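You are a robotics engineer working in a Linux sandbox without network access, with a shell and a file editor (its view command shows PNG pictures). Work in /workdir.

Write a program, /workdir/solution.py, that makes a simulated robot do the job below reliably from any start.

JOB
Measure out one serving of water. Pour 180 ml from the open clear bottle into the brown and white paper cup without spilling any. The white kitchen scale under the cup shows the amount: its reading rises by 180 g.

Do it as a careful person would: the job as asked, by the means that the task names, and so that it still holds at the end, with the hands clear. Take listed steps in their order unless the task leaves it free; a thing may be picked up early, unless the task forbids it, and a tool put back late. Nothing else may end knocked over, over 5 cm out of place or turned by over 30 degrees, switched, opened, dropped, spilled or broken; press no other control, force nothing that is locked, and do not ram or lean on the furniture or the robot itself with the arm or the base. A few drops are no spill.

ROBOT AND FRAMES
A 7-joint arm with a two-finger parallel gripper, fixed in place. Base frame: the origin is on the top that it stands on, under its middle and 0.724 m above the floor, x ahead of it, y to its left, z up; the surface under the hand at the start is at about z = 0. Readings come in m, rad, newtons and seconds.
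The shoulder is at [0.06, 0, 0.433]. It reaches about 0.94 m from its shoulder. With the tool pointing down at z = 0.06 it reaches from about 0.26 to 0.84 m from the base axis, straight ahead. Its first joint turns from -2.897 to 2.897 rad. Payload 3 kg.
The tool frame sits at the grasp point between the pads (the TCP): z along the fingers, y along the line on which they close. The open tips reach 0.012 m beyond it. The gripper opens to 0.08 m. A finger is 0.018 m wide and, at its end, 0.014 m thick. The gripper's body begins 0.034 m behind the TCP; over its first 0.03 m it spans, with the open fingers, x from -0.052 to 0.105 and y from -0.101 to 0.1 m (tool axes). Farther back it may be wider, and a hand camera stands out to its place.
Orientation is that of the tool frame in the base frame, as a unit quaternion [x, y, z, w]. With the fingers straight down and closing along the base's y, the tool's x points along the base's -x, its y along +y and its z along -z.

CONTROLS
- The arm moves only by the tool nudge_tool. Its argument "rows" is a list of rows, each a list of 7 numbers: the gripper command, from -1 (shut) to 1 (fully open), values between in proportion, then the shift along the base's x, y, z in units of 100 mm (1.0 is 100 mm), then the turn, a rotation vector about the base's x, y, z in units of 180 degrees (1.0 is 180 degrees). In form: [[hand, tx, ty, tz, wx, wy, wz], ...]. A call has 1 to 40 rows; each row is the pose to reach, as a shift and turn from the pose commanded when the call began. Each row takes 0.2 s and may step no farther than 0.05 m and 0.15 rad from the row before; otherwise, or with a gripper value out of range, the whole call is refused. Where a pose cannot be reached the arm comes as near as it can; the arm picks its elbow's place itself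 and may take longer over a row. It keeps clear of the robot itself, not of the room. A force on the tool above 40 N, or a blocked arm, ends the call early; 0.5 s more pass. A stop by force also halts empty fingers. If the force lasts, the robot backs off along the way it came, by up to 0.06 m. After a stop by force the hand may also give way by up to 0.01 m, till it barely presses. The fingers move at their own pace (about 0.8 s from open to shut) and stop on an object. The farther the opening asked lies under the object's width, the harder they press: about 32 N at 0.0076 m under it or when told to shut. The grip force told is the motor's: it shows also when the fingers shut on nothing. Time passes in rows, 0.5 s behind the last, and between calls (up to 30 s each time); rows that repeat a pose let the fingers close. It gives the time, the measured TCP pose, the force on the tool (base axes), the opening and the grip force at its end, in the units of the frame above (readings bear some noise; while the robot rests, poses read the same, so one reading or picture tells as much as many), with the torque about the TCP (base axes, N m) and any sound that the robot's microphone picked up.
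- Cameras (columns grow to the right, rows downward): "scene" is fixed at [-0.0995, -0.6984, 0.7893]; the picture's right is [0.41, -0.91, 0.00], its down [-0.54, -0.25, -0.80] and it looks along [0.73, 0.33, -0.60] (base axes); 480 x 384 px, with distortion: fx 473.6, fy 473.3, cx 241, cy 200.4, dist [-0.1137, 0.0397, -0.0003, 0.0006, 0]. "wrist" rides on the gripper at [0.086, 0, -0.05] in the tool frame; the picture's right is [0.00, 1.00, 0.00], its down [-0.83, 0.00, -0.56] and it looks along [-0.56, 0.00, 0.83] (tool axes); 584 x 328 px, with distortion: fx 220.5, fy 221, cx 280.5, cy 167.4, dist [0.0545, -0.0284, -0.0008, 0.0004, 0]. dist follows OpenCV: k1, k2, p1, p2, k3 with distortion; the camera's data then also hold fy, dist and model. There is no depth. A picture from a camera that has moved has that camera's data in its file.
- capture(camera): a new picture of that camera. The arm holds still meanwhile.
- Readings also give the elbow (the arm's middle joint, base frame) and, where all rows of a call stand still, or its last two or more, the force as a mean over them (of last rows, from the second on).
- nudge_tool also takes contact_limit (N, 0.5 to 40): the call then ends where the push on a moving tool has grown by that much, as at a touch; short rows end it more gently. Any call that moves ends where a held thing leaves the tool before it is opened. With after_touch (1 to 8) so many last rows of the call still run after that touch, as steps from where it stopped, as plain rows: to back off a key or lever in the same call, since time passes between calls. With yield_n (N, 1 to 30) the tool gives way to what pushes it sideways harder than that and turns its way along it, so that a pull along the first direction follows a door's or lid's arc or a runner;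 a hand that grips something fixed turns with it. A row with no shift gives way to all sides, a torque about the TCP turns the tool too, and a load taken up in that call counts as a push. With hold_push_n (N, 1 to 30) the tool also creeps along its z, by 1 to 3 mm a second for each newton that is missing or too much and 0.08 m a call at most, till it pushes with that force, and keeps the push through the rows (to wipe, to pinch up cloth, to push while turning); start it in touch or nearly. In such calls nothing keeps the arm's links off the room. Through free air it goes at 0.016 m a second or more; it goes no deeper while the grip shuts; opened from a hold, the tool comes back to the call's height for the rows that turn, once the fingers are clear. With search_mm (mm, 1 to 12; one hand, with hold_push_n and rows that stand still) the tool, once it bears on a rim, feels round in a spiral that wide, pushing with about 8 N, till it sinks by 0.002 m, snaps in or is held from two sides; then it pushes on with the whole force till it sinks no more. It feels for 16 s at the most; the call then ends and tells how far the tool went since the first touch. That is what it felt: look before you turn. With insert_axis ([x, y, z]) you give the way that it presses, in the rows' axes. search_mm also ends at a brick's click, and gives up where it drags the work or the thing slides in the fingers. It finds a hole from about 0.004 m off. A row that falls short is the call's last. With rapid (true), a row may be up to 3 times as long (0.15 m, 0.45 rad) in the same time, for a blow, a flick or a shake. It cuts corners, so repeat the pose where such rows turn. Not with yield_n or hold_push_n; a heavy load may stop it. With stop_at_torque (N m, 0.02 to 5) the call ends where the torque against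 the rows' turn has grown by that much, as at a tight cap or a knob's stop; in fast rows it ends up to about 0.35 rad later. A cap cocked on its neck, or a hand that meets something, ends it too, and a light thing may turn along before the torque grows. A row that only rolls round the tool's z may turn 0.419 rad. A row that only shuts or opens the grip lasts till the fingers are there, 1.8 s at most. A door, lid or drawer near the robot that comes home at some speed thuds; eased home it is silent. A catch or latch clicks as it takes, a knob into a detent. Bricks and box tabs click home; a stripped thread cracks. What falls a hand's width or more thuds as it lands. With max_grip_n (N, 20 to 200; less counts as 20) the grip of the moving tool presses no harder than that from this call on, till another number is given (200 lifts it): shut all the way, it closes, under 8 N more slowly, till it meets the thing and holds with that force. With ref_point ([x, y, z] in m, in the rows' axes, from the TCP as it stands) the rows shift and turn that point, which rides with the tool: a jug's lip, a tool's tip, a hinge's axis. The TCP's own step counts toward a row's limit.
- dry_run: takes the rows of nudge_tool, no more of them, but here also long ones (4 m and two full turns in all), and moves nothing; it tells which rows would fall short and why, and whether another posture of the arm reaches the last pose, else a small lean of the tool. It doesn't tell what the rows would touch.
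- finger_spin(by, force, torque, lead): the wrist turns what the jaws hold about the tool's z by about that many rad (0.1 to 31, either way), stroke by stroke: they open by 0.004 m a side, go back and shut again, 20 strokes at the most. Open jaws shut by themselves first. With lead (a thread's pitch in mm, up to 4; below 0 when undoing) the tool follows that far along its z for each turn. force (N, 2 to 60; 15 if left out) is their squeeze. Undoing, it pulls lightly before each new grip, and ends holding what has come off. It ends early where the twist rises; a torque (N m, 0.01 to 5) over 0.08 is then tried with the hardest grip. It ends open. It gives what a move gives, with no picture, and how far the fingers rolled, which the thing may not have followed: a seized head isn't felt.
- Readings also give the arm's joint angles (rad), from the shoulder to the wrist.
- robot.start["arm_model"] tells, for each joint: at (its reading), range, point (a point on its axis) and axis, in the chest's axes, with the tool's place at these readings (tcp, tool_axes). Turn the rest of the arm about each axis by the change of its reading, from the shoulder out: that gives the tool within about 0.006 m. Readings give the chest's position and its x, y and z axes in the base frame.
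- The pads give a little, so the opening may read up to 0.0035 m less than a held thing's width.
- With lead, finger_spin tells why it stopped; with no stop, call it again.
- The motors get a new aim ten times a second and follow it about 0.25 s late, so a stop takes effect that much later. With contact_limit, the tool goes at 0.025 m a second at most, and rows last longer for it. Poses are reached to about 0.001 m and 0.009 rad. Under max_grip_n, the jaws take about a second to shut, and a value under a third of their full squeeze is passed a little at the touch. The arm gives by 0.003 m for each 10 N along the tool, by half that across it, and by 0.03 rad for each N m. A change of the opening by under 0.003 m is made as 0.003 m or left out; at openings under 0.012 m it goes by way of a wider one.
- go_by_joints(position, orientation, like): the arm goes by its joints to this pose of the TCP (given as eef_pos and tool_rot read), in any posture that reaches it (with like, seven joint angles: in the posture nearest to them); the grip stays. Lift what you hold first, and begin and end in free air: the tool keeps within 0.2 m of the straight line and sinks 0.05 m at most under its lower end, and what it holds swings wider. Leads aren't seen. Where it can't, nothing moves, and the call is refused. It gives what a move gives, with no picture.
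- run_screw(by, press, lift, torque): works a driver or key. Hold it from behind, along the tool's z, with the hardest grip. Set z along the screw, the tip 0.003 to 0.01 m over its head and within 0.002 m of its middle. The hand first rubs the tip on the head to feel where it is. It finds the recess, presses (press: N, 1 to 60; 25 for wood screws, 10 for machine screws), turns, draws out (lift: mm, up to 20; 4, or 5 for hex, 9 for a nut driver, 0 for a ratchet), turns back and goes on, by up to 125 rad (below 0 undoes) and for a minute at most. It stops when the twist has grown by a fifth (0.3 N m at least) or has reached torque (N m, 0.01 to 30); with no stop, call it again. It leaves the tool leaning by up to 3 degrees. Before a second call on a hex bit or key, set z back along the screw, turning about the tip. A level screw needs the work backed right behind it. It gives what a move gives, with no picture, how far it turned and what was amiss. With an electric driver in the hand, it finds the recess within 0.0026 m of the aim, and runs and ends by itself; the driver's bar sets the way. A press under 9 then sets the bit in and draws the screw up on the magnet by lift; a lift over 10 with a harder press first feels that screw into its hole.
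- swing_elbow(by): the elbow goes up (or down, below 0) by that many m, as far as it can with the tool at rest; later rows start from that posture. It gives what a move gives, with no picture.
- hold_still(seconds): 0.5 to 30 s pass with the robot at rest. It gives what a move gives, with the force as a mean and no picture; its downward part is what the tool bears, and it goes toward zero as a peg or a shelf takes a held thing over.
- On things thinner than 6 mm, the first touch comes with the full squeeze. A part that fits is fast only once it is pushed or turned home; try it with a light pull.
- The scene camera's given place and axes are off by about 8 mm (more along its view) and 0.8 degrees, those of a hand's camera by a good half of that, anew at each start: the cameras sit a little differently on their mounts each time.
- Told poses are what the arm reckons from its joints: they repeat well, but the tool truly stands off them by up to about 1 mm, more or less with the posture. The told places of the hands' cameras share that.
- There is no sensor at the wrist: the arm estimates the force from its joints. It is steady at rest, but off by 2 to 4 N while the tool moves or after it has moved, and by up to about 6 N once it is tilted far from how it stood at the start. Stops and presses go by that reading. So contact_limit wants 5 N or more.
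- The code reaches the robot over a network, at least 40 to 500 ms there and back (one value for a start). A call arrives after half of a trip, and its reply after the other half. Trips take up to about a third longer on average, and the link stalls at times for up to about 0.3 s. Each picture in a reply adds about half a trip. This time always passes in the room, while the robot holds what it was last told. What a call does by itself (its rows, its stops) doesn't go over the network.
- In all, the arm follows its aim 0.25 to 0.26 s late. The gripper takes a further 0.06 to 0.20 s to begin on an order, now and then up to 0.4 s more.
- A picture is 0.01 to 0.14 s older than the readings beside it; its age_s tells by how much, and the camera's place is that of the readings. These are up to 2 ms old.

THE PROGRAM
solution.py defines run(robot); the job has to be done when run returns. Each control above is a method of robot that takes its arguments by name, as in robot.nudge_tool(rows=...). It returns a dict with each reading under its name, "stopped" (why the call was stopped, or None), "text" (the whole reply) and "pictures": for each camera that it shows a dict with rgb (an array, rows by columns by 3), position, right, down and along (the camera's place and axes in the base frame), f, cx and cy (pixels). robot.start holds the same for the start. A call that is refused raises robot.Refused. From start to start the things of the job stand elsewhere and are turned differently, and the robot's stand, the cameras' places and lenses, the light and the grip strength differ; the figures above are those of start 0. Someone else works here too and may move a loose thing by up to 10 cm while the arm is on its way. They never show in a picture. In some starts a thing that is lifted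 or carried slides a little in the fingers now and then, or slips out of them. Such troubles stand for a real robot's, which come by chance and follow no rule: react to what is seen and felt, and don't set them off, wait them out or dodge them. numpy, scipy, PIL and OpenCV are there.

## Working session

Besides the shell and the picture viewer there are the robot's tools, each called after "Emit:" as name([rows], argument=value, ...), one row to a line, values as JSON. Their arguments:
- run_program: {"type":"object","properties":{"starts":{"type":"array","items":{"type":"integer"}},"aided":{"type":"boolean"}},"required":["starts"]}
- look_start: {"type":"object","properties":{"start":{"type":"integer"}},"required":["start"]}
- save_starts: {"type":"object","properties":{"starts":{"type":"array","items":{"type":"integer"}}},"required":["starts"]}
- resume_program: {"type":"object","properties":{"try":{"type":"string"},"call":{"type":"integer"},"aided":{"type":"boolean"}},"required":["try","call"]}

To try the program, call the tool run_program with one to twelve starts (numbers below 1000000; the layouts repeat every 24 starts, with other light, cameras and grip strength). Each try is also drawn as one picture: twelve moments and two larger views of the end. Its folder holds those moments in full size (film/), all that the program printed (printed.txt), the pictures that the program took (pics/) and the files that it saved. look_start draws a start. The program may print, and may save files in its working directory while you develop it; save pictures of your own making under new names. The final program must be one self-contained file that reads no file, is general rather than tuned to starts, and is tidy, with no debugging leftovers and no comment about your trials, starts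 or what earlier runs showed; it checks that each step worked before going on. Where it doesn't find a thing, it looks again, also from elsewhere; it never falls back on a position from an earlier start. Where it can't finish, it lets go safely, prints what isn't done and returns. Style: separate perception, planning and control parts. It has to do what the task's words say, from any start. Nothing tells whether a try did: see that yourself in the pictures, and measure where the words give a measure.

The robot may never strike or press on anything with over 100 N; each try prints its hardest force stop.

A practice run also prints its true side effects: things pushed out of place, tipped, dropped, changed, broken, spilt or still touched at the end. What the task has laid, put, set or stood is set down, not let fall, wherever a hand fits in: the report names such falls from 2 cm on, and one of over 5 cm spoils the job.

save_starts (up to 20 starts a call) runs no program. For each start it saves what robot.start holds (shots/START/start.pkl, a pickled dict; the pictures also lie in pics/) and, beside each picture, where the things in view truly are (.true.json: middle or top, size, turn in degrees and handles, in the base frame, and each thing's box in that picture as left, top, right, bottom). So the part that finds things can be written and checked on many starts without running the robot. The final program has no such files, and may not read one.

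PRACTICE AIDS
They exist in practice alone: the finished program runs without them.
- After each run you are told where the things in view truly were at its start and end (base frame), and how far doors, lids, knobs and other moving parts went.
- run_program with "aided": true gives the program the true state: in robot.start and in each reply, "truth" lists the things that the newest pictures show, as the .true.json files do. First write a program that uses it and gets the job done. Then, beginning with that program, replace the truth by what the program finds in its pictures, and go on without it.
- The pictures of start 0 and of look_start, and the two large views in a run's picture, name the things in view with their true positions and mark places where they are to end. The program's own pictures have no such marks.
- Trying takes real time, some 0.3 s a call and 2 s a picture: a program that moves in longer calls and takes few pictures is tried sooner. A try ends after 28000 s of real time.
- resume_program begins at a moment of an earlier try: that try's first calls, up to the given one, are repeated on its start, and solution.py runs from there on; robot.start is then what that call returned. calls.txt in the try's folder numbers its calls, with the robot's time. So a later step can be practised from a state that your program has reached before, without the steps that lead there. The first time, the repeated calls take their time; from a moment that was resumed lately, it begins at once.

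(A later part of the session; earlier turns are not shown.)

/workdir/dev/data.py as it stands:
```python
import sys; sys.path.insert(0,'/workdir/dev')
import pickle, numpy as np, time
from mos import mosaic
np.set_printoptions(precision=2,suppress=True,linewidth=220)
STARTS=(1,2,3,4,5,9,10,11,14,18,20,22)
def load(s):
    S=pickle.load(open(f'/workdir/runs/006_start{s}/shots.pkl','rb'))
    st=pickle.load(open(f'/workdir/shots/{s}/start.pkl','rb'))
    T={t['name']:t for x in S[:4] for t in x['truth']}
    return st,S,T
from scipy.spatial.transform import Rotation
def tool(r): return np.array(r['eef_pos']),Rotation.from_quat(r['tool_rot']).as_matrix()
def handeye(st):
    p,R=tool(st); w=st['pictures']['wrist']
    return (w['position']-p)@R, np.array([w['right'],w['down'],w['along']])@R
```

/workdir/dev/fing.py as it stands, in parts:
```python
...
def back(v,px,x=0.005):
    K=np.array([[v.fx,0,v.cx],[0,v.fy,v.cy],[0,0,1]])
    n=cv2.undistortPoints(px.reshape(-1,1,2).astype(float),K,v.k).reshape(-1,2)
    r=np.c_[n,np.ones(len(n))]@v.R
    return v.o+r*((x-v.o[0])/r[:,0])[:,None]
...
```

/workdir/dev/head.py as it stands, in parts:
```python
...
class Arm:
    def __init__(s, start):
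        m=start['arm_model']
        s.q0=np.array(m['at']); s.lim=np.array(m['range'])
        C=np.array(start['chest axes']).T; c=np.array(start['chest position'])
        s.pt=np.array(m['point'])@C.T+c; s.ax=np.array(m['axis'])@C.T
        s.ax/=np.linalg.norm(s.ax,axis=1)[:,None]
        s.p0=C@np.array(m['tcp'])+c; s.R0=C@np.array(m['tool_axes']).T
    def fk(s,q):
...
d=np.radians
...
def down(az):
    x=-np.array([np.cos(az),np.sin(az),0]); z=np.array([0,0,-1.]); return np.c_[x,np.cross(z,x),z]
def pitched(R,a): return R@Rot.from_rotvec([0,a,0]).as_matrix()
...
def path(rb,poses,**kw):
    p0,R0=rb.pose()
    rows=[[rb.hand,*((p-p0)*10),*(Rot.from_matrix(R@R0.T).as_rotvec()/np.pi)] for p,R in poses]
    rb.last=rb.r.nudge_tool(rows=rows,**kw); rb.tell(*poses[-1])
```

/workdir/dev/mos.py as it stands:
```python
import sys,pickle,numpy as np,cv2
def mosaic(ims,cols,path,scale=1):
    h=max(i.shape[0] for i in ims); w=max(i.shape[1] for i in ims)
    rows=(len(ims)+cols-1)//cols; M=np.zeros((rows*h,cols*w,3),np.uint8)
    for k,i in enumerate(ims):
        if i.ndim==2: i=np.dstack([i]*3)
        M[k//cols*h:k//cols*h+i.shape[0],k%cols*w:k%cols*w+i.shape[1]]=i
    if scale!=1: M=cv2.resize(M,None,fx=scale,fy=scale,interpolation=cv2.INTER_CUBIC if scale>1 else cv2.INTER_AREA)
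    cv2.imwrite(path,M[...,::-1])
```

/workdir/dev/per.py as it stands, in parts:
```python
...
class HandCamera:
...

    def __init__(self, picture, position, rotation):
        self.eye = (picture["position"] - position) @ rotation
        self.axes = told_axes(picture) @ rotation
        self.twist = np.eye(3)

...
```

```bash
cd /workdir; cp solution.py dev/old_gather.py; cat > dev/sol.py <<'E'
"""Pour one serving of water from the open bottle into the paper cup on the kitchen scale.

The wrist camera finds the bottle, the cup and the scale. The hand takes the bottle from the side
and rolls it over the cup in a pose from which the camera sees the display, so that the reading
itself steers the flow. Then the bottle goes back to its place.

Lengths are in metres, tilts in degrees, other angles in radians.
"""
from typing import NamedTuple

import cv2
import numpy as np
from scipy.spatial.transform import Rotation

SERVING = 180

# Shapes of the things. The scale's parts are given from the middle of its display.
SCALE_TOP = 0.018
SCALE_MIDDLE, SCALE_HALF = (0.0, 0.086), (0.085, 0.110)
DISPLAY_HALF = (0.030, 0.012)
DIGITS_MIDDLE, DIGITS_HALF = (-0.009, 0.002), (0.018, 0.008)
BUTTON_MIDDLE, BUTTON_RADIUS = (0.055, 0.0), 0.009
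CUP_RIM, CUP_RIM_RADIUS, CUP_TAPER = 0.130, 0.045, 0.143
CUP_BANDS = (0.041, 0.066, 0.083, 0.107)
BOTTLE_HEIGHT = 0.213
BOTTLE_PROFILE = ((0.127, 0.140, 0.160, 0.180, 0.187, 0.197, 0.203),
                  (0.032, 0.030, 0.024, 0.016, 0.014, 0.017, 0.014))
RING_HEIGHT, RING_RADIUS, RING_HALF = 0.200, 0.0155, 0.002

# Shapes of the robot: the left pad's face as (y, z) in the tool frame, and the stand's plate.
PAD_FACE = 0.0086
PAD_OUTLINE = 1e-3 * np.array([
    (-49.5, 8.8), (-39.3, 8.8), (-37.7, 6.9), (-37.5, 5.1), (-35.4, 3.3), (-34.1, 0.8), (-33.4, -4.1),
    (-34.7, -6.6), (-33.4, -8.7), (-33.4, -13.9), (-40.2, -14.0), (-48.6, -6.5), (-49.8, -6.3)])
PLATE = ((-0.20, -0.125), (0.15, 0.23))
WRIST_LENGTH, WRIST_RADIUS = 0.29, 0.05


class Unfinished(Exception):
    """The job cannot go on."""


class Slipped(Exception):
    """The bottle no longer sits well in the fingers."""


# ---------------------------------------------------------------------------------------- geometry

UP = np.array([0.0, 0.0, 1.0])


class Pose(NamedTuple):
    position: np.ndarray
    rotation: np.ndarray

    def moved(self, shift):
        return Pose(self.position + shift, self.rotation)

    def offset_to(self, other):
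        """Shift and rotation vector that lead to the other pose."""
        return other.position - self.position, Rotation.from_matrix(other.rotation @ self.rotation.T).as_rotvec()

    def steps_to(self, other, shift_step, turn_step):
        shift, spin = self.offset_to(other)
        count = int(max(np.linalg.norm(shift) / shift_step, np.linalg.norm(spin) / turn_step)) + 1
        return [Pose(self.position + part * shift, turn(part * spin) @ self.rotation)
                for part in np.arange(1, count + 1) / count]


def unit(vectors):
    return vectors / np.maximum(np.linalg.norm(vectors, axis=-1, keepdims=True), 1e-9)


def level(azimuth):
    """Level unit vectors of the given azimuths."""
    return np.stack([np.cos(azimuth), np.sin(azimuth), np.zeros_like(azimuth)], -1)


def azimuth_of(vectors):
    return np.arctan2(vectors[..., 1], vectors[..., 0])


def turn(rotation_vector):
    return Rotation.from_rotvec(rotation_vector).as_matrix()


def grid(*axes):
    return np.stack(np.meshgrid(*axes, indexing="ij"), -1).reshape(-1, len(axes))


def rectangle(middle, half):
    return middle + np.array([(-1, -1), (-1, 1), (1, 1), (1, -1)]) * half


def outline(corners, spacing):
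    """Rows of (point, inward normal) along a clockwise polygon."""
    sides = []
    for start, end in zip(corners, np.roll(corners, -1, 0)):
        count = max(1, int(np.linalg.norm(end - start) / spacing))
        points = start + (np.arange(count)[:, None] + 0.5) / count * (end - start)
        sides.append(np.c_[points, np.tile(unit(end - start)[::-1] * (1, -1), (count, 1))])
    return np.vstack(sides)


def cup_radius(height):
    return CUP_RIM_RADIUS + CUP_TAPER * (height - CUP_RIM)


# A panel is the pose of the scale's display: x, y and yaw * LEVER, so that all three are lengths.
LEVER = 0.05


def panel_directions(panels, xy):
    yaw = panels[..., 2:] / LEVER
    return xy[:, :1] * level(yaw) + xy[:, 1:] * level(yaw + np.pi / 2)


def panel_points(panels, xy):
    return panels[..., None, :] * (1, 1, 0) + SCALE_TOP * UP + panel_directions(panels, xy)


# -------------------------------------------------------------------------------------- perception

# Colour changes, as weights on the logarithms of red, green and blue.
DARKER = np.array([-1.0, -1.0, -1.0]) / 3
WARMER = np.array([1.0, 0.0, -1.0])
GREENER = np.array([-0.5, 1.0, -0.5])
YELLOWER = np.array([-1.7, 2.7, -1.0])
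LESS_BLUE = np.array([0.0, 1.0, -1.0])

@GLYPHS@
# Number of digits, middle of the first digit and pitch on the display.
DIGIT_LAYOUTS = ((3, -0.0208, 0.01135), (2, -0.0163, 0.0123), (1, -0.0102, 0.0123))


def told_axes(picture):
    return np.array([picture["right"], picture["down"], picture["along"]], float)


class View:
    """A picture together with the camera that took it."""

    def __init__(self, picture, origin, axes):
        rgb = np.asarray(picture["rgb"], np.float32)
        self.log = np.log(cv2.GaussianBlur(rgb, (0, 0), 0.7) + 25)
        self.size = np.array(rgb.shape[1::-1])
        self.origin, self.axes = origin, axes
        self.focal = np.array([picture["f"], picture.get("fy", picture["f"])])
        self.centre = np.array([picture["cx"], picture["cy"]]) - 0.5
        self.distortion = picture.get("dist", np.zeros(5))

    def project(self, points):
        """Pixels of the points; NaN far outside the picture, where the lens model folds back."""
        local = (points - self.origin) @ self.axes.T
        depth = np.maximum(local[..., 2], 1e-4)
        x, y = local[..., 0] / depth, local[..., 1] / depth
        r2 = x * x + y * y
        r2 = np.where(r2 < 1.3 * np.sum((self.size / 2 / self.focal) ** 2), r2, np.nan)
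        k1, k2, p1, p2, k3 = self.distortion
        radial = 1 + r2 * (k1 + r2 * (k2 + r2 * k3))
        return self.centre + self.focal * np.stack([x * radial + 2 * p1 * x * y + p2 * (r2 + 2 * x * x),
                                                    y * radial + 2 * p2 * x * y + p1 * (r2 + 2 * y * y)], -1)

    def sample(self, pixels):
        flat = np.nan_to_num(pixels, nan=-9).astype(np.float32).reshape(-1, 2)
        table = np.resize(flat, (len(flat) // 1024 + 1, 1024, 2))
        values = cv2.remap(self.log, table, None, cv2.INTER_LINEAR, borderValue=(np.nan,) * 3)
        return values.reshape(-1, 3)[:len(flat)].reshape(*pixels.shape[:-1], 3)

    def colours(self, points):
        """Log colours seen at the points; NaN outside the picture."""
        return self.sample(self.project(points))

    def edge(self, points, inward, change, reach):
        """Mean strength (-1 to 1) of the colour change expected on crossing a contour inwards."""
        pixels = self.project(points)
        across = (self.project(points + 1e-4 * inward) - pixels) / 1e-4
        gap = unit(across) * np.maximum(1.0, reach * np.linalg.norm(across, axis=-1, keepdims=True))
        return np.nan_to_num(np.tanh((self.sample(pixels + gap) - self.sample(pixels - gap)) @ change)).mean(-1)

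    def places(self, step, height):
        """Places on the table within the arm's reach where a thing of that height would be in view."""
        span = np.arange(-1.15, 1.15, step)
        places = grid(span, span, [0.0])
        distance = np.linalg.norm(places, axis=1)
        places = places[(distance > 0.25) & (distance < 1.15)]
        return places[np.isfinite(self.colours(places + height * UP)[:, 0])]


def agreement(parts):
    """Joint score of a shape's parts that stays low unless every one of them is there."""
    return (np.mean(parts, 0) + np.min(parts, 0)) / 2


def best_of(score, candidates, step):
    values = np.concatenate([score(chunk, 0.7 * step)
                             for chunk in np.array_split(candidates, len(candidates) // 4000 + 1)])
    return candidates[np.argmax(values)], values.max()


def search(score, guess, spans, step, finest=2e-4):
    """Coarse-to-fine maximum of score(candidates, reach) around a guess, with its value."""
    offsets = grid(*[step * np.arange(-round(span / step), round(span / step) + 1) for span in spans])
    while True:
        guess, value = best_of(score, guess + offsets, step)
        if step < finest:
            return guess, value
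        step /= 2
        offsets = grid(*[step * np.arange(-2, 3) if span else [0.0] for span in spans])


class HandCamera:
    """The wrist camera's seat on the tool."""

    def __init__(self, picture, tool):
        self.eye = (picture["position"] - tool.position) @ tool.rotation
        self.axes = told_axes(picture) @ tool.rotation
        self.twist = np.eye(3)

    def calibrate(self, pictures):
        """Corrects the seat by where the open fingers' black pads appear."""
        views = [View(picture, np.zeros(3), self.axes) for picture in pictures]
        left = outline(PAD_OUTLINE, 0.0015)

        def score(seats, reach):
            edges = []
            for pad in (left, left * (-1, 1, -1, 1)):
                points = np.c_[np.full(len(pad), PAD_FACE), pad[:, :2]] - seats[:, None, :3]
                points = points + seats[:, None, 3:] / LEVER * np.cross(self.axes[2], points)
                inward = np.c_[np.zeros(len(pad)), pad[:, 2:]]
                edges.append(np.mean([view.edge(points, inward, DARKER, reach) for view in views], 0))
            return agreement(edges)

        seat, _ = search(score, np.r_[self.eye, 0], (0.018, 0.014, 0.02, 0), 0.002, finest=0.003)
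        seat, value = search(score, seat, (0.001,) * 4, 0.001, finest=1e-4)
        if value > 0.15:
            self.eye, self.twist = seat[:3], turn(seat[3] / LEVER * UP)

    def view(self, picture, tool_position):
        axes = told_axes(picture)
        return View(picture, tool_position + axes.T @ self.axes @ self.eye, self.twist @ axes)


def find_cup(view):
    """Place of the cup, told by its bands of white, brown and black, or None."""
    def score(places, reach):
        towards = (view.origin - places)[:, None, :2]
        facing, feet = azimuth_of(towards), places[:, None]
        limb = np.arccos(np.clip(cup_radius(view.origin[2]) / np.linalg.norm(towards, axis=-1), 0, 1))
        out = level(facing + limb * np.linspace(-0.8, 0.8, 9))
        edges = [view.edge(feet + cup_radius(z) * out + z * UP, UP + CUP_TAPER * out, change, reach)
                 for z, change in zip(CUP_BANDS, (3 * WARMER, 2 * DARKER, -2 * DARKER, -3 * WARMER))]
        z = np.linspace(CUP_BANDS[0], CUP_BANDS[-1], 11)[1:-1, None]
        for out in (level(facing - limb), level(facing + limb)):
            edges.append(view.edge(feet + cup_radius(z) * out + z * UP, -out, 2 * DARKER + WARMER, reach))
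        return agreement(edges)

    guess, value = best_of(score, view.places(0.007, CUP_BANDS[2]), 0.007)
    return search(score, guess, (0.008, 0.008, 0), 0.004)[0] if value > 0.42 else None


def panel_edges(view, panels, reach):
    """Scores of the green display's frame and of the dark button beside it."""
    frame = outline(rectangle(0, DISPLAY_HALF), 0.006)
    rim = level(np.linspace(0, 2 * np.pi, 12, endpoint=False))[:, :2]
    button = np.c_[BUTTON_MIDDLE + BUTTON_RADIUS * rim, -rim]
    return [view.edge(panel_points(panels, part[:, :2]), panel_directions(panels, part[:, 2:]), change, reach)
            for part, change in ((frame, 4 * DARKER), (frame, 15 * GREENER), (button, 3 * DARKER))]


def track_panel(view, guess):
    """The display's pose near a guess, or None."""
    panel, value = search(lambda panels, reach: np.mean(panel_edges(view, panels, reach), 0),
                          guess, (0.012, 0.012, 0.003), 0.003)
    return panel if value > 0.3 else None


def find_panel(view, cup):
    """The display's pose on the white scale that the cup stands on, or None."""
    border = outline(rectangle(SCALE_MIDDLE, SCALE_HALF), 0.04)

    def score(panels, reach):
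        body = view.edge(panel_points(panels, border[:, :2]), panel_directions(panels, border[:, 2:]),
                         -3 * WARMER, 2 * reach)
        return agreement(panel_edges(view, panels, reach) + [body])

    across, along, yaw = grid(np.arange(-0.07, 0.071, 0.005), np.arange(0.04, 0.19, 0.005),
                              np.arange(-np.pi, np.pi, 0.1)).T
    panels = cup - across[:, None] * level(yaw) - along[:, None] * level(yaw + np.pi / 2) + LEVER * yaw[:, None] * UP
    guess, value = best_of(score, panels, 0.005)
    return track_panel(view, guess) if value > 0.31 else None


def find_bottle(view):
    """Place of the upright bottle, told from afar by the thin yellow arc of its neck ring, or None."""
    def score(places, _):
        out = level(azimuth_of(view.origin - places)[:, None] + np.linspace(-1.7, 1.7, 12))
        on, inside, outside = (view.colours(places[:, None] + RING_HEIGHT * UP + part * RING_RADIUS * out)
                               for part in (0.97, 0.45, 1.5))
        ridge = np.min([(on - beside) @ hue for beside in (inside, outside) for hue in (YELLOWER, WARMER)], 0)
        return agreement(np.nan_to_num(np.tanh(6 * ridge)).reshape(-1, 3, 4).mean(2).T)

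    guess, _ = best_of(score, view.places(0.003, RING_HEIGHT), 0.003)
    place, value = search(score, guess, (0.003, 0.003, 0), 0.001, finest=0.002)
    return place if value > 0.24 else None


def find_ring(view, tool, guess, spans):
    """Middle of the neck ring just before the hand, in the tool frame, or None."""
    axis = tool.rotation[:, 0]

    def score(rings, reach):
        middles = (tool.position + rings @ tool.rotation.T)[:, None]
        towards = view.origin - middles
        towards = towards - (towards @ axis)[..., None] * axis
        front = unit(towards)
        aside = np.cross(axis, front)
        limb = np.arccos(np.clip(RING_RADIUS / np.linalg.norm(towards, axis=-1, keepdims=True), 0, 1))
        angles = limb * np.linspace(-0.9, 0.9, 9)[:, None]
        wall = middles + RING_RADIUS * (np.cos(angles) * front + np.sin(angles) * aside)
        heights = np.linspace(-0.6, 0.6, 3)[:, None] * RING_HALF * axis
        edges = []
        for side in (-1, 1):
            out = np.cos(limb) * front + side * np.sin(limb) * aside
            edges.append(view.edge(wall + side * RING_HALF * axis, -side * axis, 3 * LESS_BLUE, reach))
            edges.append(view.edge(middles + RING_RADIUS * out + heights, -out, 3 * LESS_BLUE, reach))
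        return np.mean(edges, 0)

    ring, value = search(score, guess, spans, 0.002)
    return ring if value > 0.45 else None


def normalised(values):
    return unit(values - values.mean(-1, keepdims=True))


def glyph_patterns():
    sheet = np.array([[max(".+#".find(mark), 0) for mark in row] for row in GLYPHS], float)
    sheet = cv2.GaussianBlur(sheet, (0, 0), 0.6, borderType=cv2.BORDER_CONSTANT)
    return normalised(np.array([sheet[:, 11 * digit:11 * digit + 10].ravel() for digit in range(10)]))


def read_display(view, panel):
    """The grams on the display, or None unless every digit is plain."""
    glyphs = glyph_patterns()
    cell = grid(np.arange(6, -7, -1), np.arange(-4.5, 5))[:, ::-1] / 10
    shifts = grid(*[np.linspace(-0.0012, 0.0012, 7)] * 2)[:, None]
    for count, first, pitch in DIGIT_LAYOUTS:
        matches = []
        for index in range(count):
            xy = (first + index * pitch, DIGITS_MIDDLE[1]) + pitch * cell + shifts
            ink = -np.exp(view.colours(panel_points(panel, xy.reshape(-1, 2)))).mean(-1)
            matches.append((np.nan_to_num(normalised(ink.reshape(len(shifts), -1))) @ glyphs.T).max(0))
        second, best = np.sort(matches, 1).T[-2:]
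        if best.min() > 0.75 and (best - second).min() > 0.05:
            return int("".join(map(str, np.argmax(matches, 1))))
    return None


# ---------------------------------------------------------------------------------------- planning

GRIP_DEPTH = 0.004      # the bottle's axis lies this far beyond the TCP
STAND_OFF = 0.036       # the hand comes down this far behind its grasp
LOOK_HEIGHT = 0.28      # the level hand passes over the bottle at this height
SWING_HEIGHT = 0.37     # the arm changes its posture at this height
CARRY_LIFT = 0.14       # the carried bottle passes over the cup and what stands about
REST_TILT = 66          # over the cup with the display in view, but too upright to flow
FULL_TILT = 108

# The way of the bottle's mouth as it tips: height, and distance before and behind its pouring place.
TIP_TILTS = (0, 30, 55, 70, 90)
TIP_HEIGHT = (BOTTLE_HEIGHT + CARRY_LIFT, 0.275, 0.200, 0.169, 0.162)
TIP_BESIDE = (0.085, 0.045, 0.012, 0.004, 0.0)
TIP_BEHIND = (0.030, 0.015, 0.0, 0.0, 0.0)

# Places to look from: azimuth from the cup's, reach, height and the tool's lean outwards.
VANTAGES = ((0.0, 0.46, 0.40, 0.17), (-0.12, 0.70, 0.38, 0.0), (0.25, 0.56, 0.40, 0.17),
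            (0.0, 0.35, 0.42, 0.10), (-0.35, 0.56, 0.40, 0.17))


class ArmModel:
    """The arm's kinematics."""

    def __init__(self, start):
        model = start["arm_model"]
        chest, chest_axes = np.array(start["chest position"]), np.array(start["chest axes"])
        self.home, self.limits = np.array(model["at"]), np.array(model["range"])
        self.points = np.array(model["point"]) @ chest_axes + chest
        self.axes = unit(np.array(model["axis"]) @ chest_axes)
        self.tool = Pose(np.array(model["tcp"]) @ chest_axes + chest, (np.array(model["tool_axes"]) @ chest_axes).T)

    def radial(self, place):
        return azimuth_of(place - self.points[0])

    def forward(self, joints):
        """The tool's pose and the Jacobian."""
        rotation, shift, points, axes = np.eye(3), np.zeros(3), [], []
        for point, axis, step in zip(self.points, self.axes, turn(self.axes * (joints - self.home)[:, None])):
            points.append(rotation @ point + shift)
            axes.append(rotation @ axis)
            shift = shift + rotation @ (point - step @ point)
            rotation = rotation @ step
        tool = Pose(rotation @ self.tool.position + shift, rotation @ self.tool.rotation)
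        return tool, np.c_[np.cross(axes, tool.position - points), axes].T

    def follow(self, joints, poses, margin):
        """The joints after passing the poses with that much room to every limit, or None."""
        weights = np.repeat((1.0, 0.3), 3)
        for pose in poses:
            for _ in range(120):
                tool, jacobian = self.forward(joints)
                error, jacobian = weights * np.concatenate(tool.offset_to(pose)), weights[:, None] * jacobian
                if np.linalg.norm(error) < 3e-4:
                    break
                step = jacobian.T @ np.linalg.solve(jacobian @ jacobian.T + 1e-4 * np.eye(6), error)
                joints = np.clip(joints + step * min(1, 0.4 / np.abs(step).max()),
                                 self.limits[:, 0] + margin, self.limits[:, 1] - margin)
            else:
                return None
        return joints


def side_on(azimuth):
    """The level tool, pointing along the azimuth with its camera on top."""
    return np.c_[UP, level(azimuth - np.pi / 2), level(azimuth)]


def vantage_pose(azimuth, reach, height, lean):
    """A pose that looks out over the table, and a posture for it."""
    pose = Pose(reach * level(azimuth) + height * UP, side_on(azimuth) @ turn((0, np.pi / 2 + lean, 0)))
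    return pose, np.array([azimuth, -0.2, 0, 2.3, 0, 1.0, 0])
E
python3 - <<'E'
import sys; sys.path.insert(0,'/workdir/dev')
exec(open('/workdir/dev/data.py').read())
from per import *
exec(open('/workdir/dev/head.py').read().split('class Rb')[0])
print(pitched(down(0),d(-10)).round(2)); print(side(0).round(2))
o=[]
for s in range(40):
    st=pickle.load(open(f'/workdir/shots/{s}/start.pkl','rb')); p=st['pictures']['scene']; a=p['position']-p['along']*p['position'][2]/p['along'][2]
    o.append(round(np.degrees(np.arctan2(a[1],a[0]))+(0 if s%24 in (7,20,22) else 45)))
print(o)
E
```

```text
[[-0.98  0.    0.17]
 [ 0.    1.    0.  ]
 [-0.17  0.   -0.98]]
[[ 0.  0.  1.]
 [ 0. -1.  0.]
 [ 1.  0.  0.]]
[28, 1, 17, -23, 0, -29, -27, 1, 4, -1, 1, 42, 23, -2, 2, 48, -9, -45, 2, 1, 3, -17, 1, -1, 0, 1, -41, 56, -20, 33, -1, -32, 3, 23, 1, 21, 27, 0, 29, -27]
```

```bash
cd /workdir; python3 - <<'E'
s=open('dev/sol.py').read()
g=open('/tmp/glyphs.txt').read().splitlines()
s=s.replace('@GLYPHS@','GLYPHS = (\n'+'\n'.join('    '+l for l in g)+'\n)')
s=s.replace('''    pose = Pose(reach * level(azimuth) + height * UP, side_on(azimuth) @ turn((0, np.pi / 2 + lean, 0)))
    return pose, np.array([azimuth, -0.2, 0, 2.3, 0, 1.0, 0])
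''','''    rotation = np.c_[-level(azimuth), level(azimuth + np.pi / 2), -UP] @ turn((0, -lean, 0))
    return Pose(reach * level(azimuth) + height * UP, rotation), np.array([azimuth, -0.2, 0, 2.3, 0, 1.0, 0])


def grip_height(camera):
    """On the bottle's straight wall, and high enough for the camera to keep the neck ring in view."""
    return np.clip(RING_HEIGHT + 0.0035 - camera.eye[0], 0.114, 0.125)


def approach_pose(place, azimuth, height, back=0.0):
    return Pose(place + height * UP - (GRIP_DEPTH + back) * level(azimuth), side_on(azimuth))


def plan_approach(arm, place, height, blocked):
    """The azimuth along which to take the bottle and the posture above it, or None."""
    radial = arm.radial(place)
    for azimuth in radial + np.radians((-10, -15, -20, -5, 0, 5, -25, -30, -35, -40, -50, -60, 10)):
        wrist = place[:2] - np.linspace(0.1, WRIST_LENGTH, 8)[:, None] * level(azimuth)[:2]
        if np.linalg.norm(wrist - np.clip(wrist, *PLATE), axis=1).min() < WRIST_RADIUS + 0.025:
            continue
        if any(abs(np.sin(azimuth - other)) < 0.15 for other in blocked):
            continue
        way = [approach_pose(place, azimuth, height)]
        way += [approach_pose(place, azimuth, z, STAND_OFF) for z in np.linspace(height, SWING_HEIGHT, 5)]
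        posture = arm.follow(np.array([radial + 0.8, 1.0, -0.5, 2.3, -2.5, 1.5, 0.5]), way, margin=0.1)
        if posture is not None:
            return azimuth, posture
    return None


class Hold:
    """How the bottle sits in the fingers, from the place of its neck ring in the tool frame."""

    def __init__(self, ring):
        self.ring = ring
        self.axis = unit(ring - GRIP_DEPTH * UP)
        self.mouth = ring + (BOTTLE_HEIGHT - RING_HEIGHT) * self.axis

    def tool_pose(self, mouth, rotation):
        """The tool's pose that puts the mouth there and the bottle's axis along the rotation's x."""
        rotation = rotation @ turn(np.cross(self.axis, (1, 0, 0)))
        return Pose(mouth - rotation @ self.mouth, rotation)

    def upright(self, place, azimuth, lift):
        return self.tool_pose(place + (BOTTLE_HEIGHT + lift) * UP, side_on(azimuth))


class Tipping(NamedTuple):
    """A way to tip the bottle over the cup by rolling the hand to its left."""
    cup: np.ndarray
    carry_azimuth: float
    azimuth: float
    pitch: float
    beside: float
    behind: float

    def pose(self, hold, tilt):
        part = min(tilt / TIP_TILTS[2], 1)
        azimuth, pitch = self.carry_azimuth + part * (self.azimuth - self.carry_azimuth), part * self.pitch
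        roll = np.arccos(min(np.cos(np.radians(tilt)) / np.cos(pitch), 1))
        mouth = (self.cup + np.interp(tilt, TIP_TILTS, TIP_HEIGHT) * UP
                 + (self.beside + np.interp(tilt, TIP_TILTS, TIP_BESIDE)) * level(self.azimuth - np.pi / 2)
                 - (self.behind + np.interp(tilt, TIP_TILTS, TIP_BEHIND)) * level(self.azimuth))
        return hold.tool_pose(mouth, side_on(azimuth) @ turn((0, -pitch, 0)) @ turn((0, 0, -roll)))

    def poses(self, hold, start, end, step):
        return [self.pose(hold, tilt) for tilt in np.linspace(start, end, int(abs(end - start) / step) + 2)[1:]]


def sight_margin(tool, hold, camera, cup, panel):
    """How far the sight lines to the digits stay from the cup, the bottle and the picture's border."""
    eye = tool.position + tool.rotation @ camera.eye
    lines = panel_points(panel, rectangle(DIGITS_MIDDLE, DIGITS_HALF)) - eye
    points = eye + np.linspace(0, 1, 60)[:, None, None] * lines
    off_wall = np.linalg.norm((points - cup)[..., :2], axis=-1) - cup_radius(np.minimum(points[..., 2], CUP_RIM))
    off_cup = np.hypot(np.maximum(off_wall, 0), np.maximum(points[..., 2] - CUP_RIM, 0))
    from_mouth = (points - tool.position) @ tool.rotation - hold.mouth
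    along = from_mouth @ hold.axis
    off_bottle = (np.linalg.norm(from_mouth - along[..., None] * hold.axis, axis=-1)
                  - np.interp(BOTTLE_HEIGHT + along, *BOTTLE_PROFILE))
    local = lines @ tool.rotation @ camera.axes.T
    off_border = 0.055 * (camera.field - np.abs(local[:, :2] / np.maximum(local[:, 2:], 1e-4)))
    return min(off_cup.min(), off_bottle.min(), off_border.min())


def plan_tippings(arm, joints, hold, camera, cup, panel):
    """Yields the reachable ways to pour, those with the freest view of the display first."""
    radial = arm.radial(cup)
    offsets = ((0.010, 0.0), (0.016, 0.008), (0.022, 0.008), (0.017, 0.015), (0.022, 0.0), (0.016, -0.008))
    tippings = [Tipping(cup, radial + min(yaw, -0.56), radial + yaw, pitch, *offset)
                for yaw, pitch in np.radians(grid(np.arange(-58, -21, 4), np.arange(0, 31, 5))) for offset in offsets]
    margins = [min(sight_margin(tipping.pose(hold, tilt), hold, camera, cup, panel) for tilt in (REST_TILT, 84, 100))
               for tipping in tippings]
    for index in np.argsort(margins)[::-1]:
        tipping = tippings[index]
        way = arm.forward(joints)[0].steps_to(tipping.pose(hold, 0), 0.05, 0.15) + tipping.poses(hold, 0, FULL_TILT, 9)
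        if margins[index] > 0 and arm.follow(joints, way, margin=0.15) is not None:
            yield tipping


def tilt_step(left, rate):
    """Change of tilt that steers the flow (g/s) to one that suits the grams left to pour."""
    wanted = np.clip(left / 4.5, 1.5, 7.0)
    return np.clip(0.22 * (wanted - rate) + 0.06 * wanted, -2.0, 1.5)


# ----------------------------------------------------------------------------------------- control

OPEN, SHUT = 1.0, -1.0


class Hand:
    """Moves of the tool, checked against the readings."""

    def __init__(self, robot):
        self.robot, self.reading, self.fingers = robot, robot.start, OPEN
        self.aim = self.pose

    @property
    def pose(self):
        return Pose(np.array(self.reading["eef_pos"]), Rotation.from_quat(self.reading["tool_rot"]).as_matrix())

    @property
    def joints(self):
        return np.array(self.reading["joint angles"])

    def arrived(self, goal):
        shift, spin = self.pose.offset_to(goal)
        there = np.linalg.norm(shift) < 0.005 and np.linalg.norm(spin) < 0.04 and not self.reading["stopped"]
        self.aim = goal if there else self.pose
        return there

    def follow(self, poses, **options):
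        """Passes the poses, one a row; tells whether the last was reached."""
        for first in range(0, len(poses), 40):
            part = poses[first:first + 40]
            offsets = [self.aim.offset_to(pose) for pose in part]
            rows = [np.r_[self.fingers, shift / 0.1, spin / np.pi].tolist() for shift, spin in offsets]
            self.reading = self.robot.nudge_tool(rows=rows, **options)
            if not self.arrived(part[-1]):
                return False
        return True

    def move(self, goal, step=0.03, **options):
        return self.follow(self.aim.steps_to(goal, step, 3 * step), **options)

    def swing(self, goal, posture):
        """Goes by the joints, into the given posture; tells whether it got there."""
        try:
            self.reading = self.robot.go_by_joints(position=goal.position.tolist(), like=posture.tolist(),
                                                   orientation=Rotation.from_matrix(goal.rotation).as_quat().tolist())
        except self.robot.Refused:
            return False
        return self.arrived(goal)

    def grip(self, fingers):
        self.fingers = fingers
        self.follow([self.aim] * 6)

    def wait(self, seconds):
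        self.reading = self.robot.hold_still(seconds=seconds)

    def rise_to(self, height):
        return self.move(self.aim.moved(max(height - self.aim.position[2], 0) * UP))

    def picture(self):
        return self.robot.capture(camera="wrist")["pictures"]["wrist"]


class Job:
    """The steps of the job, and what is known about the things."""

    def __init__(self, robot):
        self.start = robot.start
        self.hand, self.arm = Hand(robot), ArmModel(robot.start)
        self.camera = HandCamera(robot.start["pictures"]["wrist"], self.hand.pose)
        self.cup = self.panel = self.bottle = None
        self.azimuth = self.hold = self.first_ring = self.ring_bias = None
        self.tipping, self.tilt, self.flow_tilt = None, 0.0, None
        self.tare = self.grams = None

    def look(self):
        return self.camera.view(self.hand.picture(), self.hand.pose.position)

    # Finding the things

    def calibrate(self):
        self.camera.calibrate([self.start["pictures"]["wrist"]])

    def note_cup(self, view):
        """Takes the cup's and the display's places from the view, if it shows them."""
        cup = find_cup(view)
        if cup is None:
            return False
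        panel = find_panel(view, cup)
        if panel is not None:
            self.panel = panel
        self.cup = cup
        return True

    def survey(self):
        """Looks from one place after another until the cup, the scale and the bottle are found."""
        scene = self.start["pictures"]["scene"]
        middle = scene["position"] - scene["along"] * scene["position"][2] / scene["along"][2]
        heading = azimuth_of(middle if self.cup is None else self.cup)
        sweeps = [(heading + offset, *vantage[1:]) for vantage in VANTAGES[:3:2]
                  for offset in np.radians((0, -40, 40, -80, 80, -120, 120))]
        self.cup = self.panel = self.bottle = None
        self.hand.rise_to(SWING_HEIGHT)
        if not any(self.look_from(vantage) and self.cup is not None for vantage in sweeps):
            raise Unfinished("the cup was not found")
        for offset, *rest in VANTAGES * 2:
            if self.panel is not None and self.bottle is not None:
                return
            self.look_from((azimuth_of(self.cup) + offset, *rest))
        raise Unfinished("the scale or the standing bottle was not found")

    def look_from(self, vantage):
        if not self.hand.swing(*vantage_pose(*vantage)):
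            return False
        view = self.look()
        self.note_cup(view)
        bottle = find_bottle(view)
        if bottle is not None:
            self.bottle = bottle
        return True

    # Taking the bottle and putting it back

    def pick_up(self):
        height, blocked = grip_height(self.camera), []
        for _ in range(8):
            if self.bottle is None:
                self.survey()
            if not self.hover(height, blocked):
                continue
            if not self.hand.move(approach_pose(self.bottle, self.azimuth, height, STAND_OFF), contact_limit=10):
                blocked.append(self.azimuth)
            elif self.close_in(height):
                return
            self.hand.rise_to(LOOK_HEIGHT)
        raise Unfinished("the bottle could not be grasped")

    def hover(self, height, blocked):
        """Brings the level hand over its way down; tells whether the bottle is still where it was."""
        plan = plan_approach(self.arm, self.bottle, height, blocked)
        if plan is None:
            raise Unfinished("the hand has no way to the bottle")
        self.azimuth, posture = plan
        self.hand.rise_to(SWING_HEIGHT)
        if not (self.hand.swing(approach_pose(self.bottle, self.azimuth, SWING_HEIGHT, STAND_OFF), posture)
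                and self.hand.move(approach_pose(self.bottle, self.azimuth, LOOK_HEIGHT, STAND_OFF))):
            blocked.append(self.azimuth)
            return False
        view = self.look()
        self.note_cup(view)
        expected, self.bottle = self.bottle, find_bottle(view)
        return self.bottle is not None and np.linalg.norm(self.bottle - expected) < 0.02

    def close_in(self, height):
        """Centres the open fingers on the bottle and shuts them; backs out unless they hold it."""
        ring = np.array([RING_HEIGHT - height, 0, GRIP_DEPTH])
        tool = self.hand.pose
        seen = find_ring(self.look(), tool, ring + STAND_OFF * UP, (0.006, 0.014, 0.014))
        if seen is None:
            return False
        self.bottle = (tool.position + tool.rotation @ seen) * (1, 1, 0)
        behind = approach_pose(self.bottle, self.azimuth, height, STAND_OFF)
        grasp = approach_pose(self.bottle, self.azimuth, height)
        if self.hand.follow(self.hand.aim.steps_to(behind, 0.01, 0.05) + [behind] + behind.steps_to(grasp, 0.01, 0.05)):
            seen = find_ring(self.look(), self.hand.pose, ring, (0.006, 0.008, 0.008))
            if seen is not None and np.linalg.norm((seen - ring)[1:]) < 0.005:
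                self.hand.grip(SHUT)
                seen = find_ring(self.look(), self.hand.pose, ring, (0.006, 0.008, 0.008))
                if seen is not None and 0.054 < self.hand.reading["width"] < 0.068:
                    self.hold, self.first_ring, self.ring_bias = Hold(ring), ring, seen - ring
                    return True
                self.hand.grip(OPEN)
        self.hand.move(behind, 0.01)
        return False

    def check_hold(self, view, allowance=0.007):
        """Follows the bottle in the fingers; raises Slipped once it has slid by more than the allowance."""
        if self.hand.reading["width"] < 0.02:
            self.hold = None
            raise Slipped
        guess = self.hold.ring + self.ring_bias
        ring = find_ring(view, self.hand.pose, guess, (0.004, 0.004, 0.004))
        if ring is None:
            ring = find_ring(view, self.hand.pose, guess - (0.025, 0, 0), (0.03, 0.012, 0.024))
        if ring is not None and np.linalg.norm(ring - guess) > 0.0015:
            self.hold = Hold(ring - self.ring_bias)
        if np.linalg.norm((self.hold.ring - self.first_ring) * (1, 0.5, 0.5)) > allowance:
            raise Slipped

    def carry(self, goal, step=0.02):
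        if not self.hand.move(goal, step):
            raise Unfinished("the arm could not carry the bottle on its way")

    def lift(self):
        for lift, step in ((0.015, 0.005), (CARRY_LIFT, 0.015)):
            self.carry(self.hold.upright(self.bottle, self.azimuth, lift), step)
            self.check_hold(self.look())

    def put_back(self):
        """Stands the bottle where it was taken, lets go and draws the hand clear."""
        if self.hold is not None:
            self.tip_to(0)
            self.lower()
        self.hand.grip(OPEN)
        self.hand.move(self.hand.aim.moved(-STAND_OFF * level(azimuth_of(self.hand.aim.rotation[:, 2]))), 0.01)
        self.hand.rise_to(LOOK_HEIGHT)
        self.hold, self.bottle = None, find_bottle(self.look())

    def lower(self):
        above = self.hold.upright(self.bottle, self.azimuth, CARRY_LIFT)
        if np.linalg.norm((above.position - self.hand.aim.position)[:2]) > 0.02:
            self.carry(above)
        for lift in (0.06, 0.012):
            try:
                self.check_hold(self.look(), allowance=np.inf)
            except Slipped:
                return
            goal = self.hold.upright(self.bottle, self.azimuth, lift)
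            if goal.position[2] < self.hand.aim.position[2]:
                self.hand.move(goal, 0.015)
        self.hand.move(self.hold.upright(self.bottle, self.azimuth, -0.0005), 0.004, contact_limit=10)

    # Pouring

    def tip_to(self, tilt, step=2.5):
        if tilt != self.tilt or tilt > 0:
            way = self.tipping.poses(self.hold, self.tilt, tilt, step)
            arrived = self.hand.follow(self.hand.aim.steps_to(way[0], 0.01, 0.08) + way[1:])
            self.tilt = tilt
            if not arrived:
                self.tilt = np.degrees(np.arccos(np.clip(UP @ self.hand.pose.rotation @ self.hold.axis, -1, 1)))
                raise Unfinished("the arm could not follow the pouring motion")

    def bring_to_cup(self):
        """Brings the bottle over the cup, tipped short of flowing, and reads the scale."""
        self.tipping = next(plan_tippings(self.arm, self.hand.joints, self.hold, self.camera, self.cup, self.panel), None)
        if self.tipping is None:
            raise Unfinished("there is no way to pour with the display in view")
        self.carry(self.tipping.pose(self.hold, 0))
        for tilt in (0, 20, 40, 55, REST_TILT):
            self.tip_to(tilt)
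            view = self.look()
            self.check_hold(view)
            if tilt == 0:
                self.note_cup(view)
                self.tipping = self.tipping._replace(cup=self.cup)
        self.grams = self.read(view)
        if self.grams is None:
            raise Unfinished("the display could not be read")
        if self.tare is None:
            self.tare = self.grams

    def read(self, view):
        panel = track_panel(view, self.panel)
        grams = None if panel is None else read_display(view, panel)
        if grams is not None:
            self.panel = panel
        return grams

    def flow(self):
        """Tips on under the eye of the display until the serving is about full or the reading is lost."""
        target, rate, started = self.tare + SERVING, 0.0, False
        if self.flow_tilt is not None:
            self.tip_to(self.flow_tilt - 2)
        while self.tilt < FULL_TILT:
            before, left = self.hand.reading["time"], target - self.grams
            self.tip_to(self.tilt + (tilt_step(left, rate) if started or self.flow_tilt else 2.0))
            view = self.look()
            grams, period = self.read(view), self.hand.reading["time"] - before
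            if grams is None or not -2 <= grams - self.grams <= 30 * period:
                return
            rate, self.grams = max(grams - self.grams, 0) / period, grams
            if rate > 0:
                started, self.flow_tilt = True, self.tilt
            if target - grams <= rate * (period + 0.1):
                return
            self.check_hold(view, allowance=0.012)
        raise Unfinished("the bottle holds too little")

    def serve(self):
        for _ in range(6):
            if self.grams >= self.tare + SERVING - 1:
                return
            self.flow()
            self.tip_to(max(self.tilt - 10, REST_TILT), step=3.5)
            self.hand.wait(1.0)
            grams = self.read(self.look())
            if grams is None:
                raise Unfinished("the display could not be read")
            self.grams = grams


def run(robot):
    job = Job(robot)
    try:
        job.calibrate()
        for _ in range(4):
            job.pick_up()
            try:
                job.lift()
                job.bring_to_cup()
                job.serve()
                break
            except Slipped:
                job.put_back()
    except (Unfinished, robot.Refused) as reason:
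        print("Not done:", reason)
    if job.hold is not None:
        job.put_back()
    print("Poured", job.tare, job.grams)
''')
s=s.replace('''        self.twist = np.eye(3)

    def calibrate''','''        self.twist = np.eye(3)
        self.field = np.array([picture["cx"], picture["cy"]]) / picture["f"]

    def calibrate''')
open('dev/sol.py','w').write(s)
E
cat > dev/trailer.py <<'E'


# ---- dev logging
import pickle as _pk, time as _tm
_LOG=[]; _T0=_tm.process_time()
def _log(*a):
    with open('log.txt','a') as f: print(*[np.round(x,4).tolist() if isinstance(x,(np.ndarray,float)) else x for x in a],file=f)
def _wrapf(name):
    f=globals()[name]
    def g(*a,**k):
        r=f(*a,**k); _log('   ',name,r if not isinstance(r,tuple) else [np.round(x,2).tolist() for x in r]); return r
    globals()[name]=g
for _n in ('find_cup','find_panel','track_panel','find_bottle','find_ring','read_display','plan_approach'): _wrapf(_n)
def _wrapm(c,name):
    f=getattr(c,name)
    def g(s,*a,**k):
        r=f(s,*a,**k); R=s.reading
        _log(R['time'],name,r,'p',R['eef_pos'],'q',np.round(R['joint angles'],2),'w',R['width'],R['stopped'] or '', '' if r is not False else R['text'][:600]); return r
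    setattr(c,name,g)
_wrapm(Hand,'follow'); _wrapm(Hand,'swing')
_look=Job.look
def _l(s):
    v=_look(s); _LOG.append(dict(view=dict(v.__dict__,log=v.log.astype(np.float16)),tool=tuple(s.hand.pose),tilt=s.tilt,cup=s.cup,panel=s.panel,time=s.hand.reading['time'],ring=None if s.hold is None else s.hold.ring,eye=s.camera.eye,axes=s.camera.axes))
    _log('  look',len(_LOG)-1,'tilt',float(s.tilt),'cpu',round(_tm.process_time()-_T0,1)); return v
Job.look=_l
_b=Job.bring_to_cup
def _bb(s):
    try: return _b(s)
    finally:
        if s.tipping: _log('tipping',*s.tipping,'eye',s.camera.eye)
Job.bring_to_cup=_bb
_run=run
def run(robot):
    try: _run(robot)
    finally: _pk.dump(_LOG,open('looks.pkl','wb'))
E
cat > dev/mk.sh <<'E'
#!/bin/sh
cd /workdir; cat dev/sol.py dev/trailer.py > solution.py; python3 -c "import solution"
E
chmod +x dev/mk.sh; dev/mk.sh
cat > /tmp/a.py <<'E'
exec(open('dev/data.py').read())
from sol import *
for s in STARTS:
    st,S,T=load(s); H=HandCamera(st['pictures']['wrist'],Pose(*tool(st))); t=time.time(); H.calibrate([st['pictures']['wrist']]); A=ArmModel(st)
    V=[H.view(x['pictures']['wrist'],np.array(x['reading']['eef_pos'])) for x in S[:5]]
    b=np.array(T['water bottle']['centre'])*[1,1,0]; c=np.array(T['paper cup']['centre'])*[1,1,0]
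    e=lambda x,y: None if x is None else np.round((x-y)[:2]*1e3).tolist()
    C=[find_cup(v) for v in V]; P=[None if k is None else find_panel(v,k) for k,v in zip(C,V)]
    print(s,'cup',[e(k,c) for k in C],'panel',[None if p is None else round(np.degrees(p[2]/LEVER)) for p in P],'bottle',[e(find_bottle(v),b) for v in V[:3]],round(time.time()-t,1)); t=time.time()
    h=grip_height(H); az,q=plan_approach(A,b,h,[]); hold=Hold(np.array([RING_HEIGHT-h,0,GRIP_DEPTH]))
    q=A.follow(q,[hold.upright(b,az,0),hold.upright(b,az,.14)],.05)
    P=[p for p in P if p is not None][0]
    tp=next(plan_tippings(A,q,hold,H,C[0],P))
    print('   alpha',round(np.degrees(az-A.radial(b))),'h',round(h,4),np.degrees([tp.azimuth-A.radial(c),tp.pitch]),tp[4:],[round(1e3*sight_margin(tp.pose(hold,t),hold,H,C[0],P),1) for t in (55,66,84,100)],round(time.time()-t,1))
E
python3 /tmp/a.py | sed 's/np.float64//g'
```

```text
1 cup [[3.0, -3.0], [1.0, -1.0], [-3.0, 4.0], [-2.0, 3.0], [-3.0, 4.0]] panel [-47, -44, -44, -44, -44] bottle [[-0.0, -1.0], None, [-1.0, 1.0]] 9.3
   alpha -15 h 0.114 [-22.01  15.  ] (0.017, 0.015) [(7.4), (8.9), (7.9), (7.8)] 0.3
2 cup [[2.0, -1.0], [1.0, -2.0], [3.0, 1.0], [2.0, 1.0], [3.0, 0.0]] panel [-47, -45, -45, -45, -45] bottle [[2.0, 1.0], [1.0, -0.0], [1.0, 2.0]] 8.1
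   alpha -15 h 0.116 [-25.97  15.  ] (0.017, 0.015) [(2.6), (7.7), (10.3), (8.9)] 0.3
3 cup [[-3.0, 2.0], [-2.0, -0.0], [1.0, 0.0], [0.0, 0.0], [1.0, -0.0]] panel [-45, -44, -45, -45, -45] bottle [[-1.0, 2.0], [-1.0, 1.0], [-0.0, 1.0]] 7.7
   alpha -15 h 0.1167 [-26.03  15.  ] (0.022, 0.008) [(4.4), (9.3), (9.6), (7.2)] 0.4
4 cup [[-1.0, -4.0], [-1.0, -3.0], [4.0, -1.0], [5.0, -4.0], [4.0, -3.0]] panel [-46, -45, -45, -44, -45] bottle [[-0.0, -1.0], [1.0, -1.0], [1.0, 1.0]] 8.1
   alpha -15 h 0.114 [-22.24  15.  ] (0.017, 0.015) [(3.3), (8.6), (10.5), (9.3)] 0.3
5 cup [[-4.0, -1.0], [-4.0, -2.0], [2.0, 0.0], [4.0, -2.0], [4.0, -2.0]] panel [-45, -45, -46, -45, -44] bottle [[-2.0, 1.0], None, [-0.0, -0.0]] 8.8
   alpha -30 h 0.1195 [-26.25  15.  ] (0.017, 0.015) [(1.4), (6.7), (8.4), (7.0)] 0.4
9 cup [[-5.0, 3.0], [-3.0, -1.0], [0.0, 3.0], [-1.0, 3.0], [-1.0, 2.0]] panel [-45, -45, -44, -44, -44] bottle [[-3.0, 2.0], [-0.0, -0.0], [-0.0, 2.0]] 9.4
   alpha -15 h 0.1141 [-26.12  15.  ] (0.022, 0.008) [(4.6), (9.9), (12.2), (9.3)] 0.4
10 cup [[1.0, -1.0], [-0.0, -1.0], [1.0, -1.0], [1.0, -2.0], [2.0, -2.0]] panel [-46, -45, -45, -45, -46] bottle [[-0.0, -0.0], None, [-1.0, -0.0]] 9.3
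   alpha -50 h 0.1188 [-21.99  15.  ] (0.017, 0.015) [(4.4), (9.2), (10.4), (8.4)] 0.4
11 cup [[6.0, 2.0], [2.0, 1.0], [-5.0, -2.0], [-3.0, -1.0], [-3.0, -3.0]] panel [-45, -44, -46, -45, -46] bottle [[1.0, -0.0], [-0.0, -0.0], [-1.0, -1.0]] 9.0
   alpha -15 h 0.125 [-25.66  20.  ] (0.022, 0.008) [(-1.1), (3.9), (5.6), (4.4)] 0.4
14 cup [[-7.0, 3.0], [-4.0, -0.0], [6.0, -2.0], [9.0, -7.0], [8.0, -5.0]] panel [-45, -45, -45, -45, -45] bottle [[-1.0, 1.0], None, [1.0, -0.0]] 9.7
   alpha -50 h 0.1171 [-26.19  15.  ] (0.017, 0.015) [(4.0), (9.5), (9.5), (8.7)] 0.4
18 cup [[-9.0, 5.0], None, None, [-2.0, 2.0], [-2.0, 2.0]] panel [-47, None, None, -44, -45] bottle [[-5.0, 4.0], [-2.0, 1.0], [-0.0, 2.0]] 6.3
   alpha -15 h 0.1143 [-26.23  15.  ] (0.017, 0.015) [(2.0), (7.0), (9.0), (7.5)] 0.3
20 cup [[-4.0, 1.0], [-1.0, -1.0], [-0.0, -2.0], [1.0, -1.0], [0.0, -1.0]] panel [-1, 0, 0, 0, 0] bottle [[-1.0, 2.0], [-1.0, 1.0], [-1.0, -0.0]] 8.6
   alpha -15 h 0.1196 [-25.9  15. ] (0.017, 0.015) [(5.9), (10.5), (9.7), (9.3)] 0.3
22 cup [[5.0, -7.0], [3.0, -5.0], [-3.0, 3.0], [-3.0, 3.0], [-2.0, 1.0]] panel [-1, 0, 1, 1, 0] bottle [[5.0, -2.0], None, [-2.0, 1.0]] 8.3
   alpha -15 h 0.1169 [-26.44  15.  ] (0.017, 0.015) [(0.9), (5.6), (7.2), (5.8)] 0.4
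```

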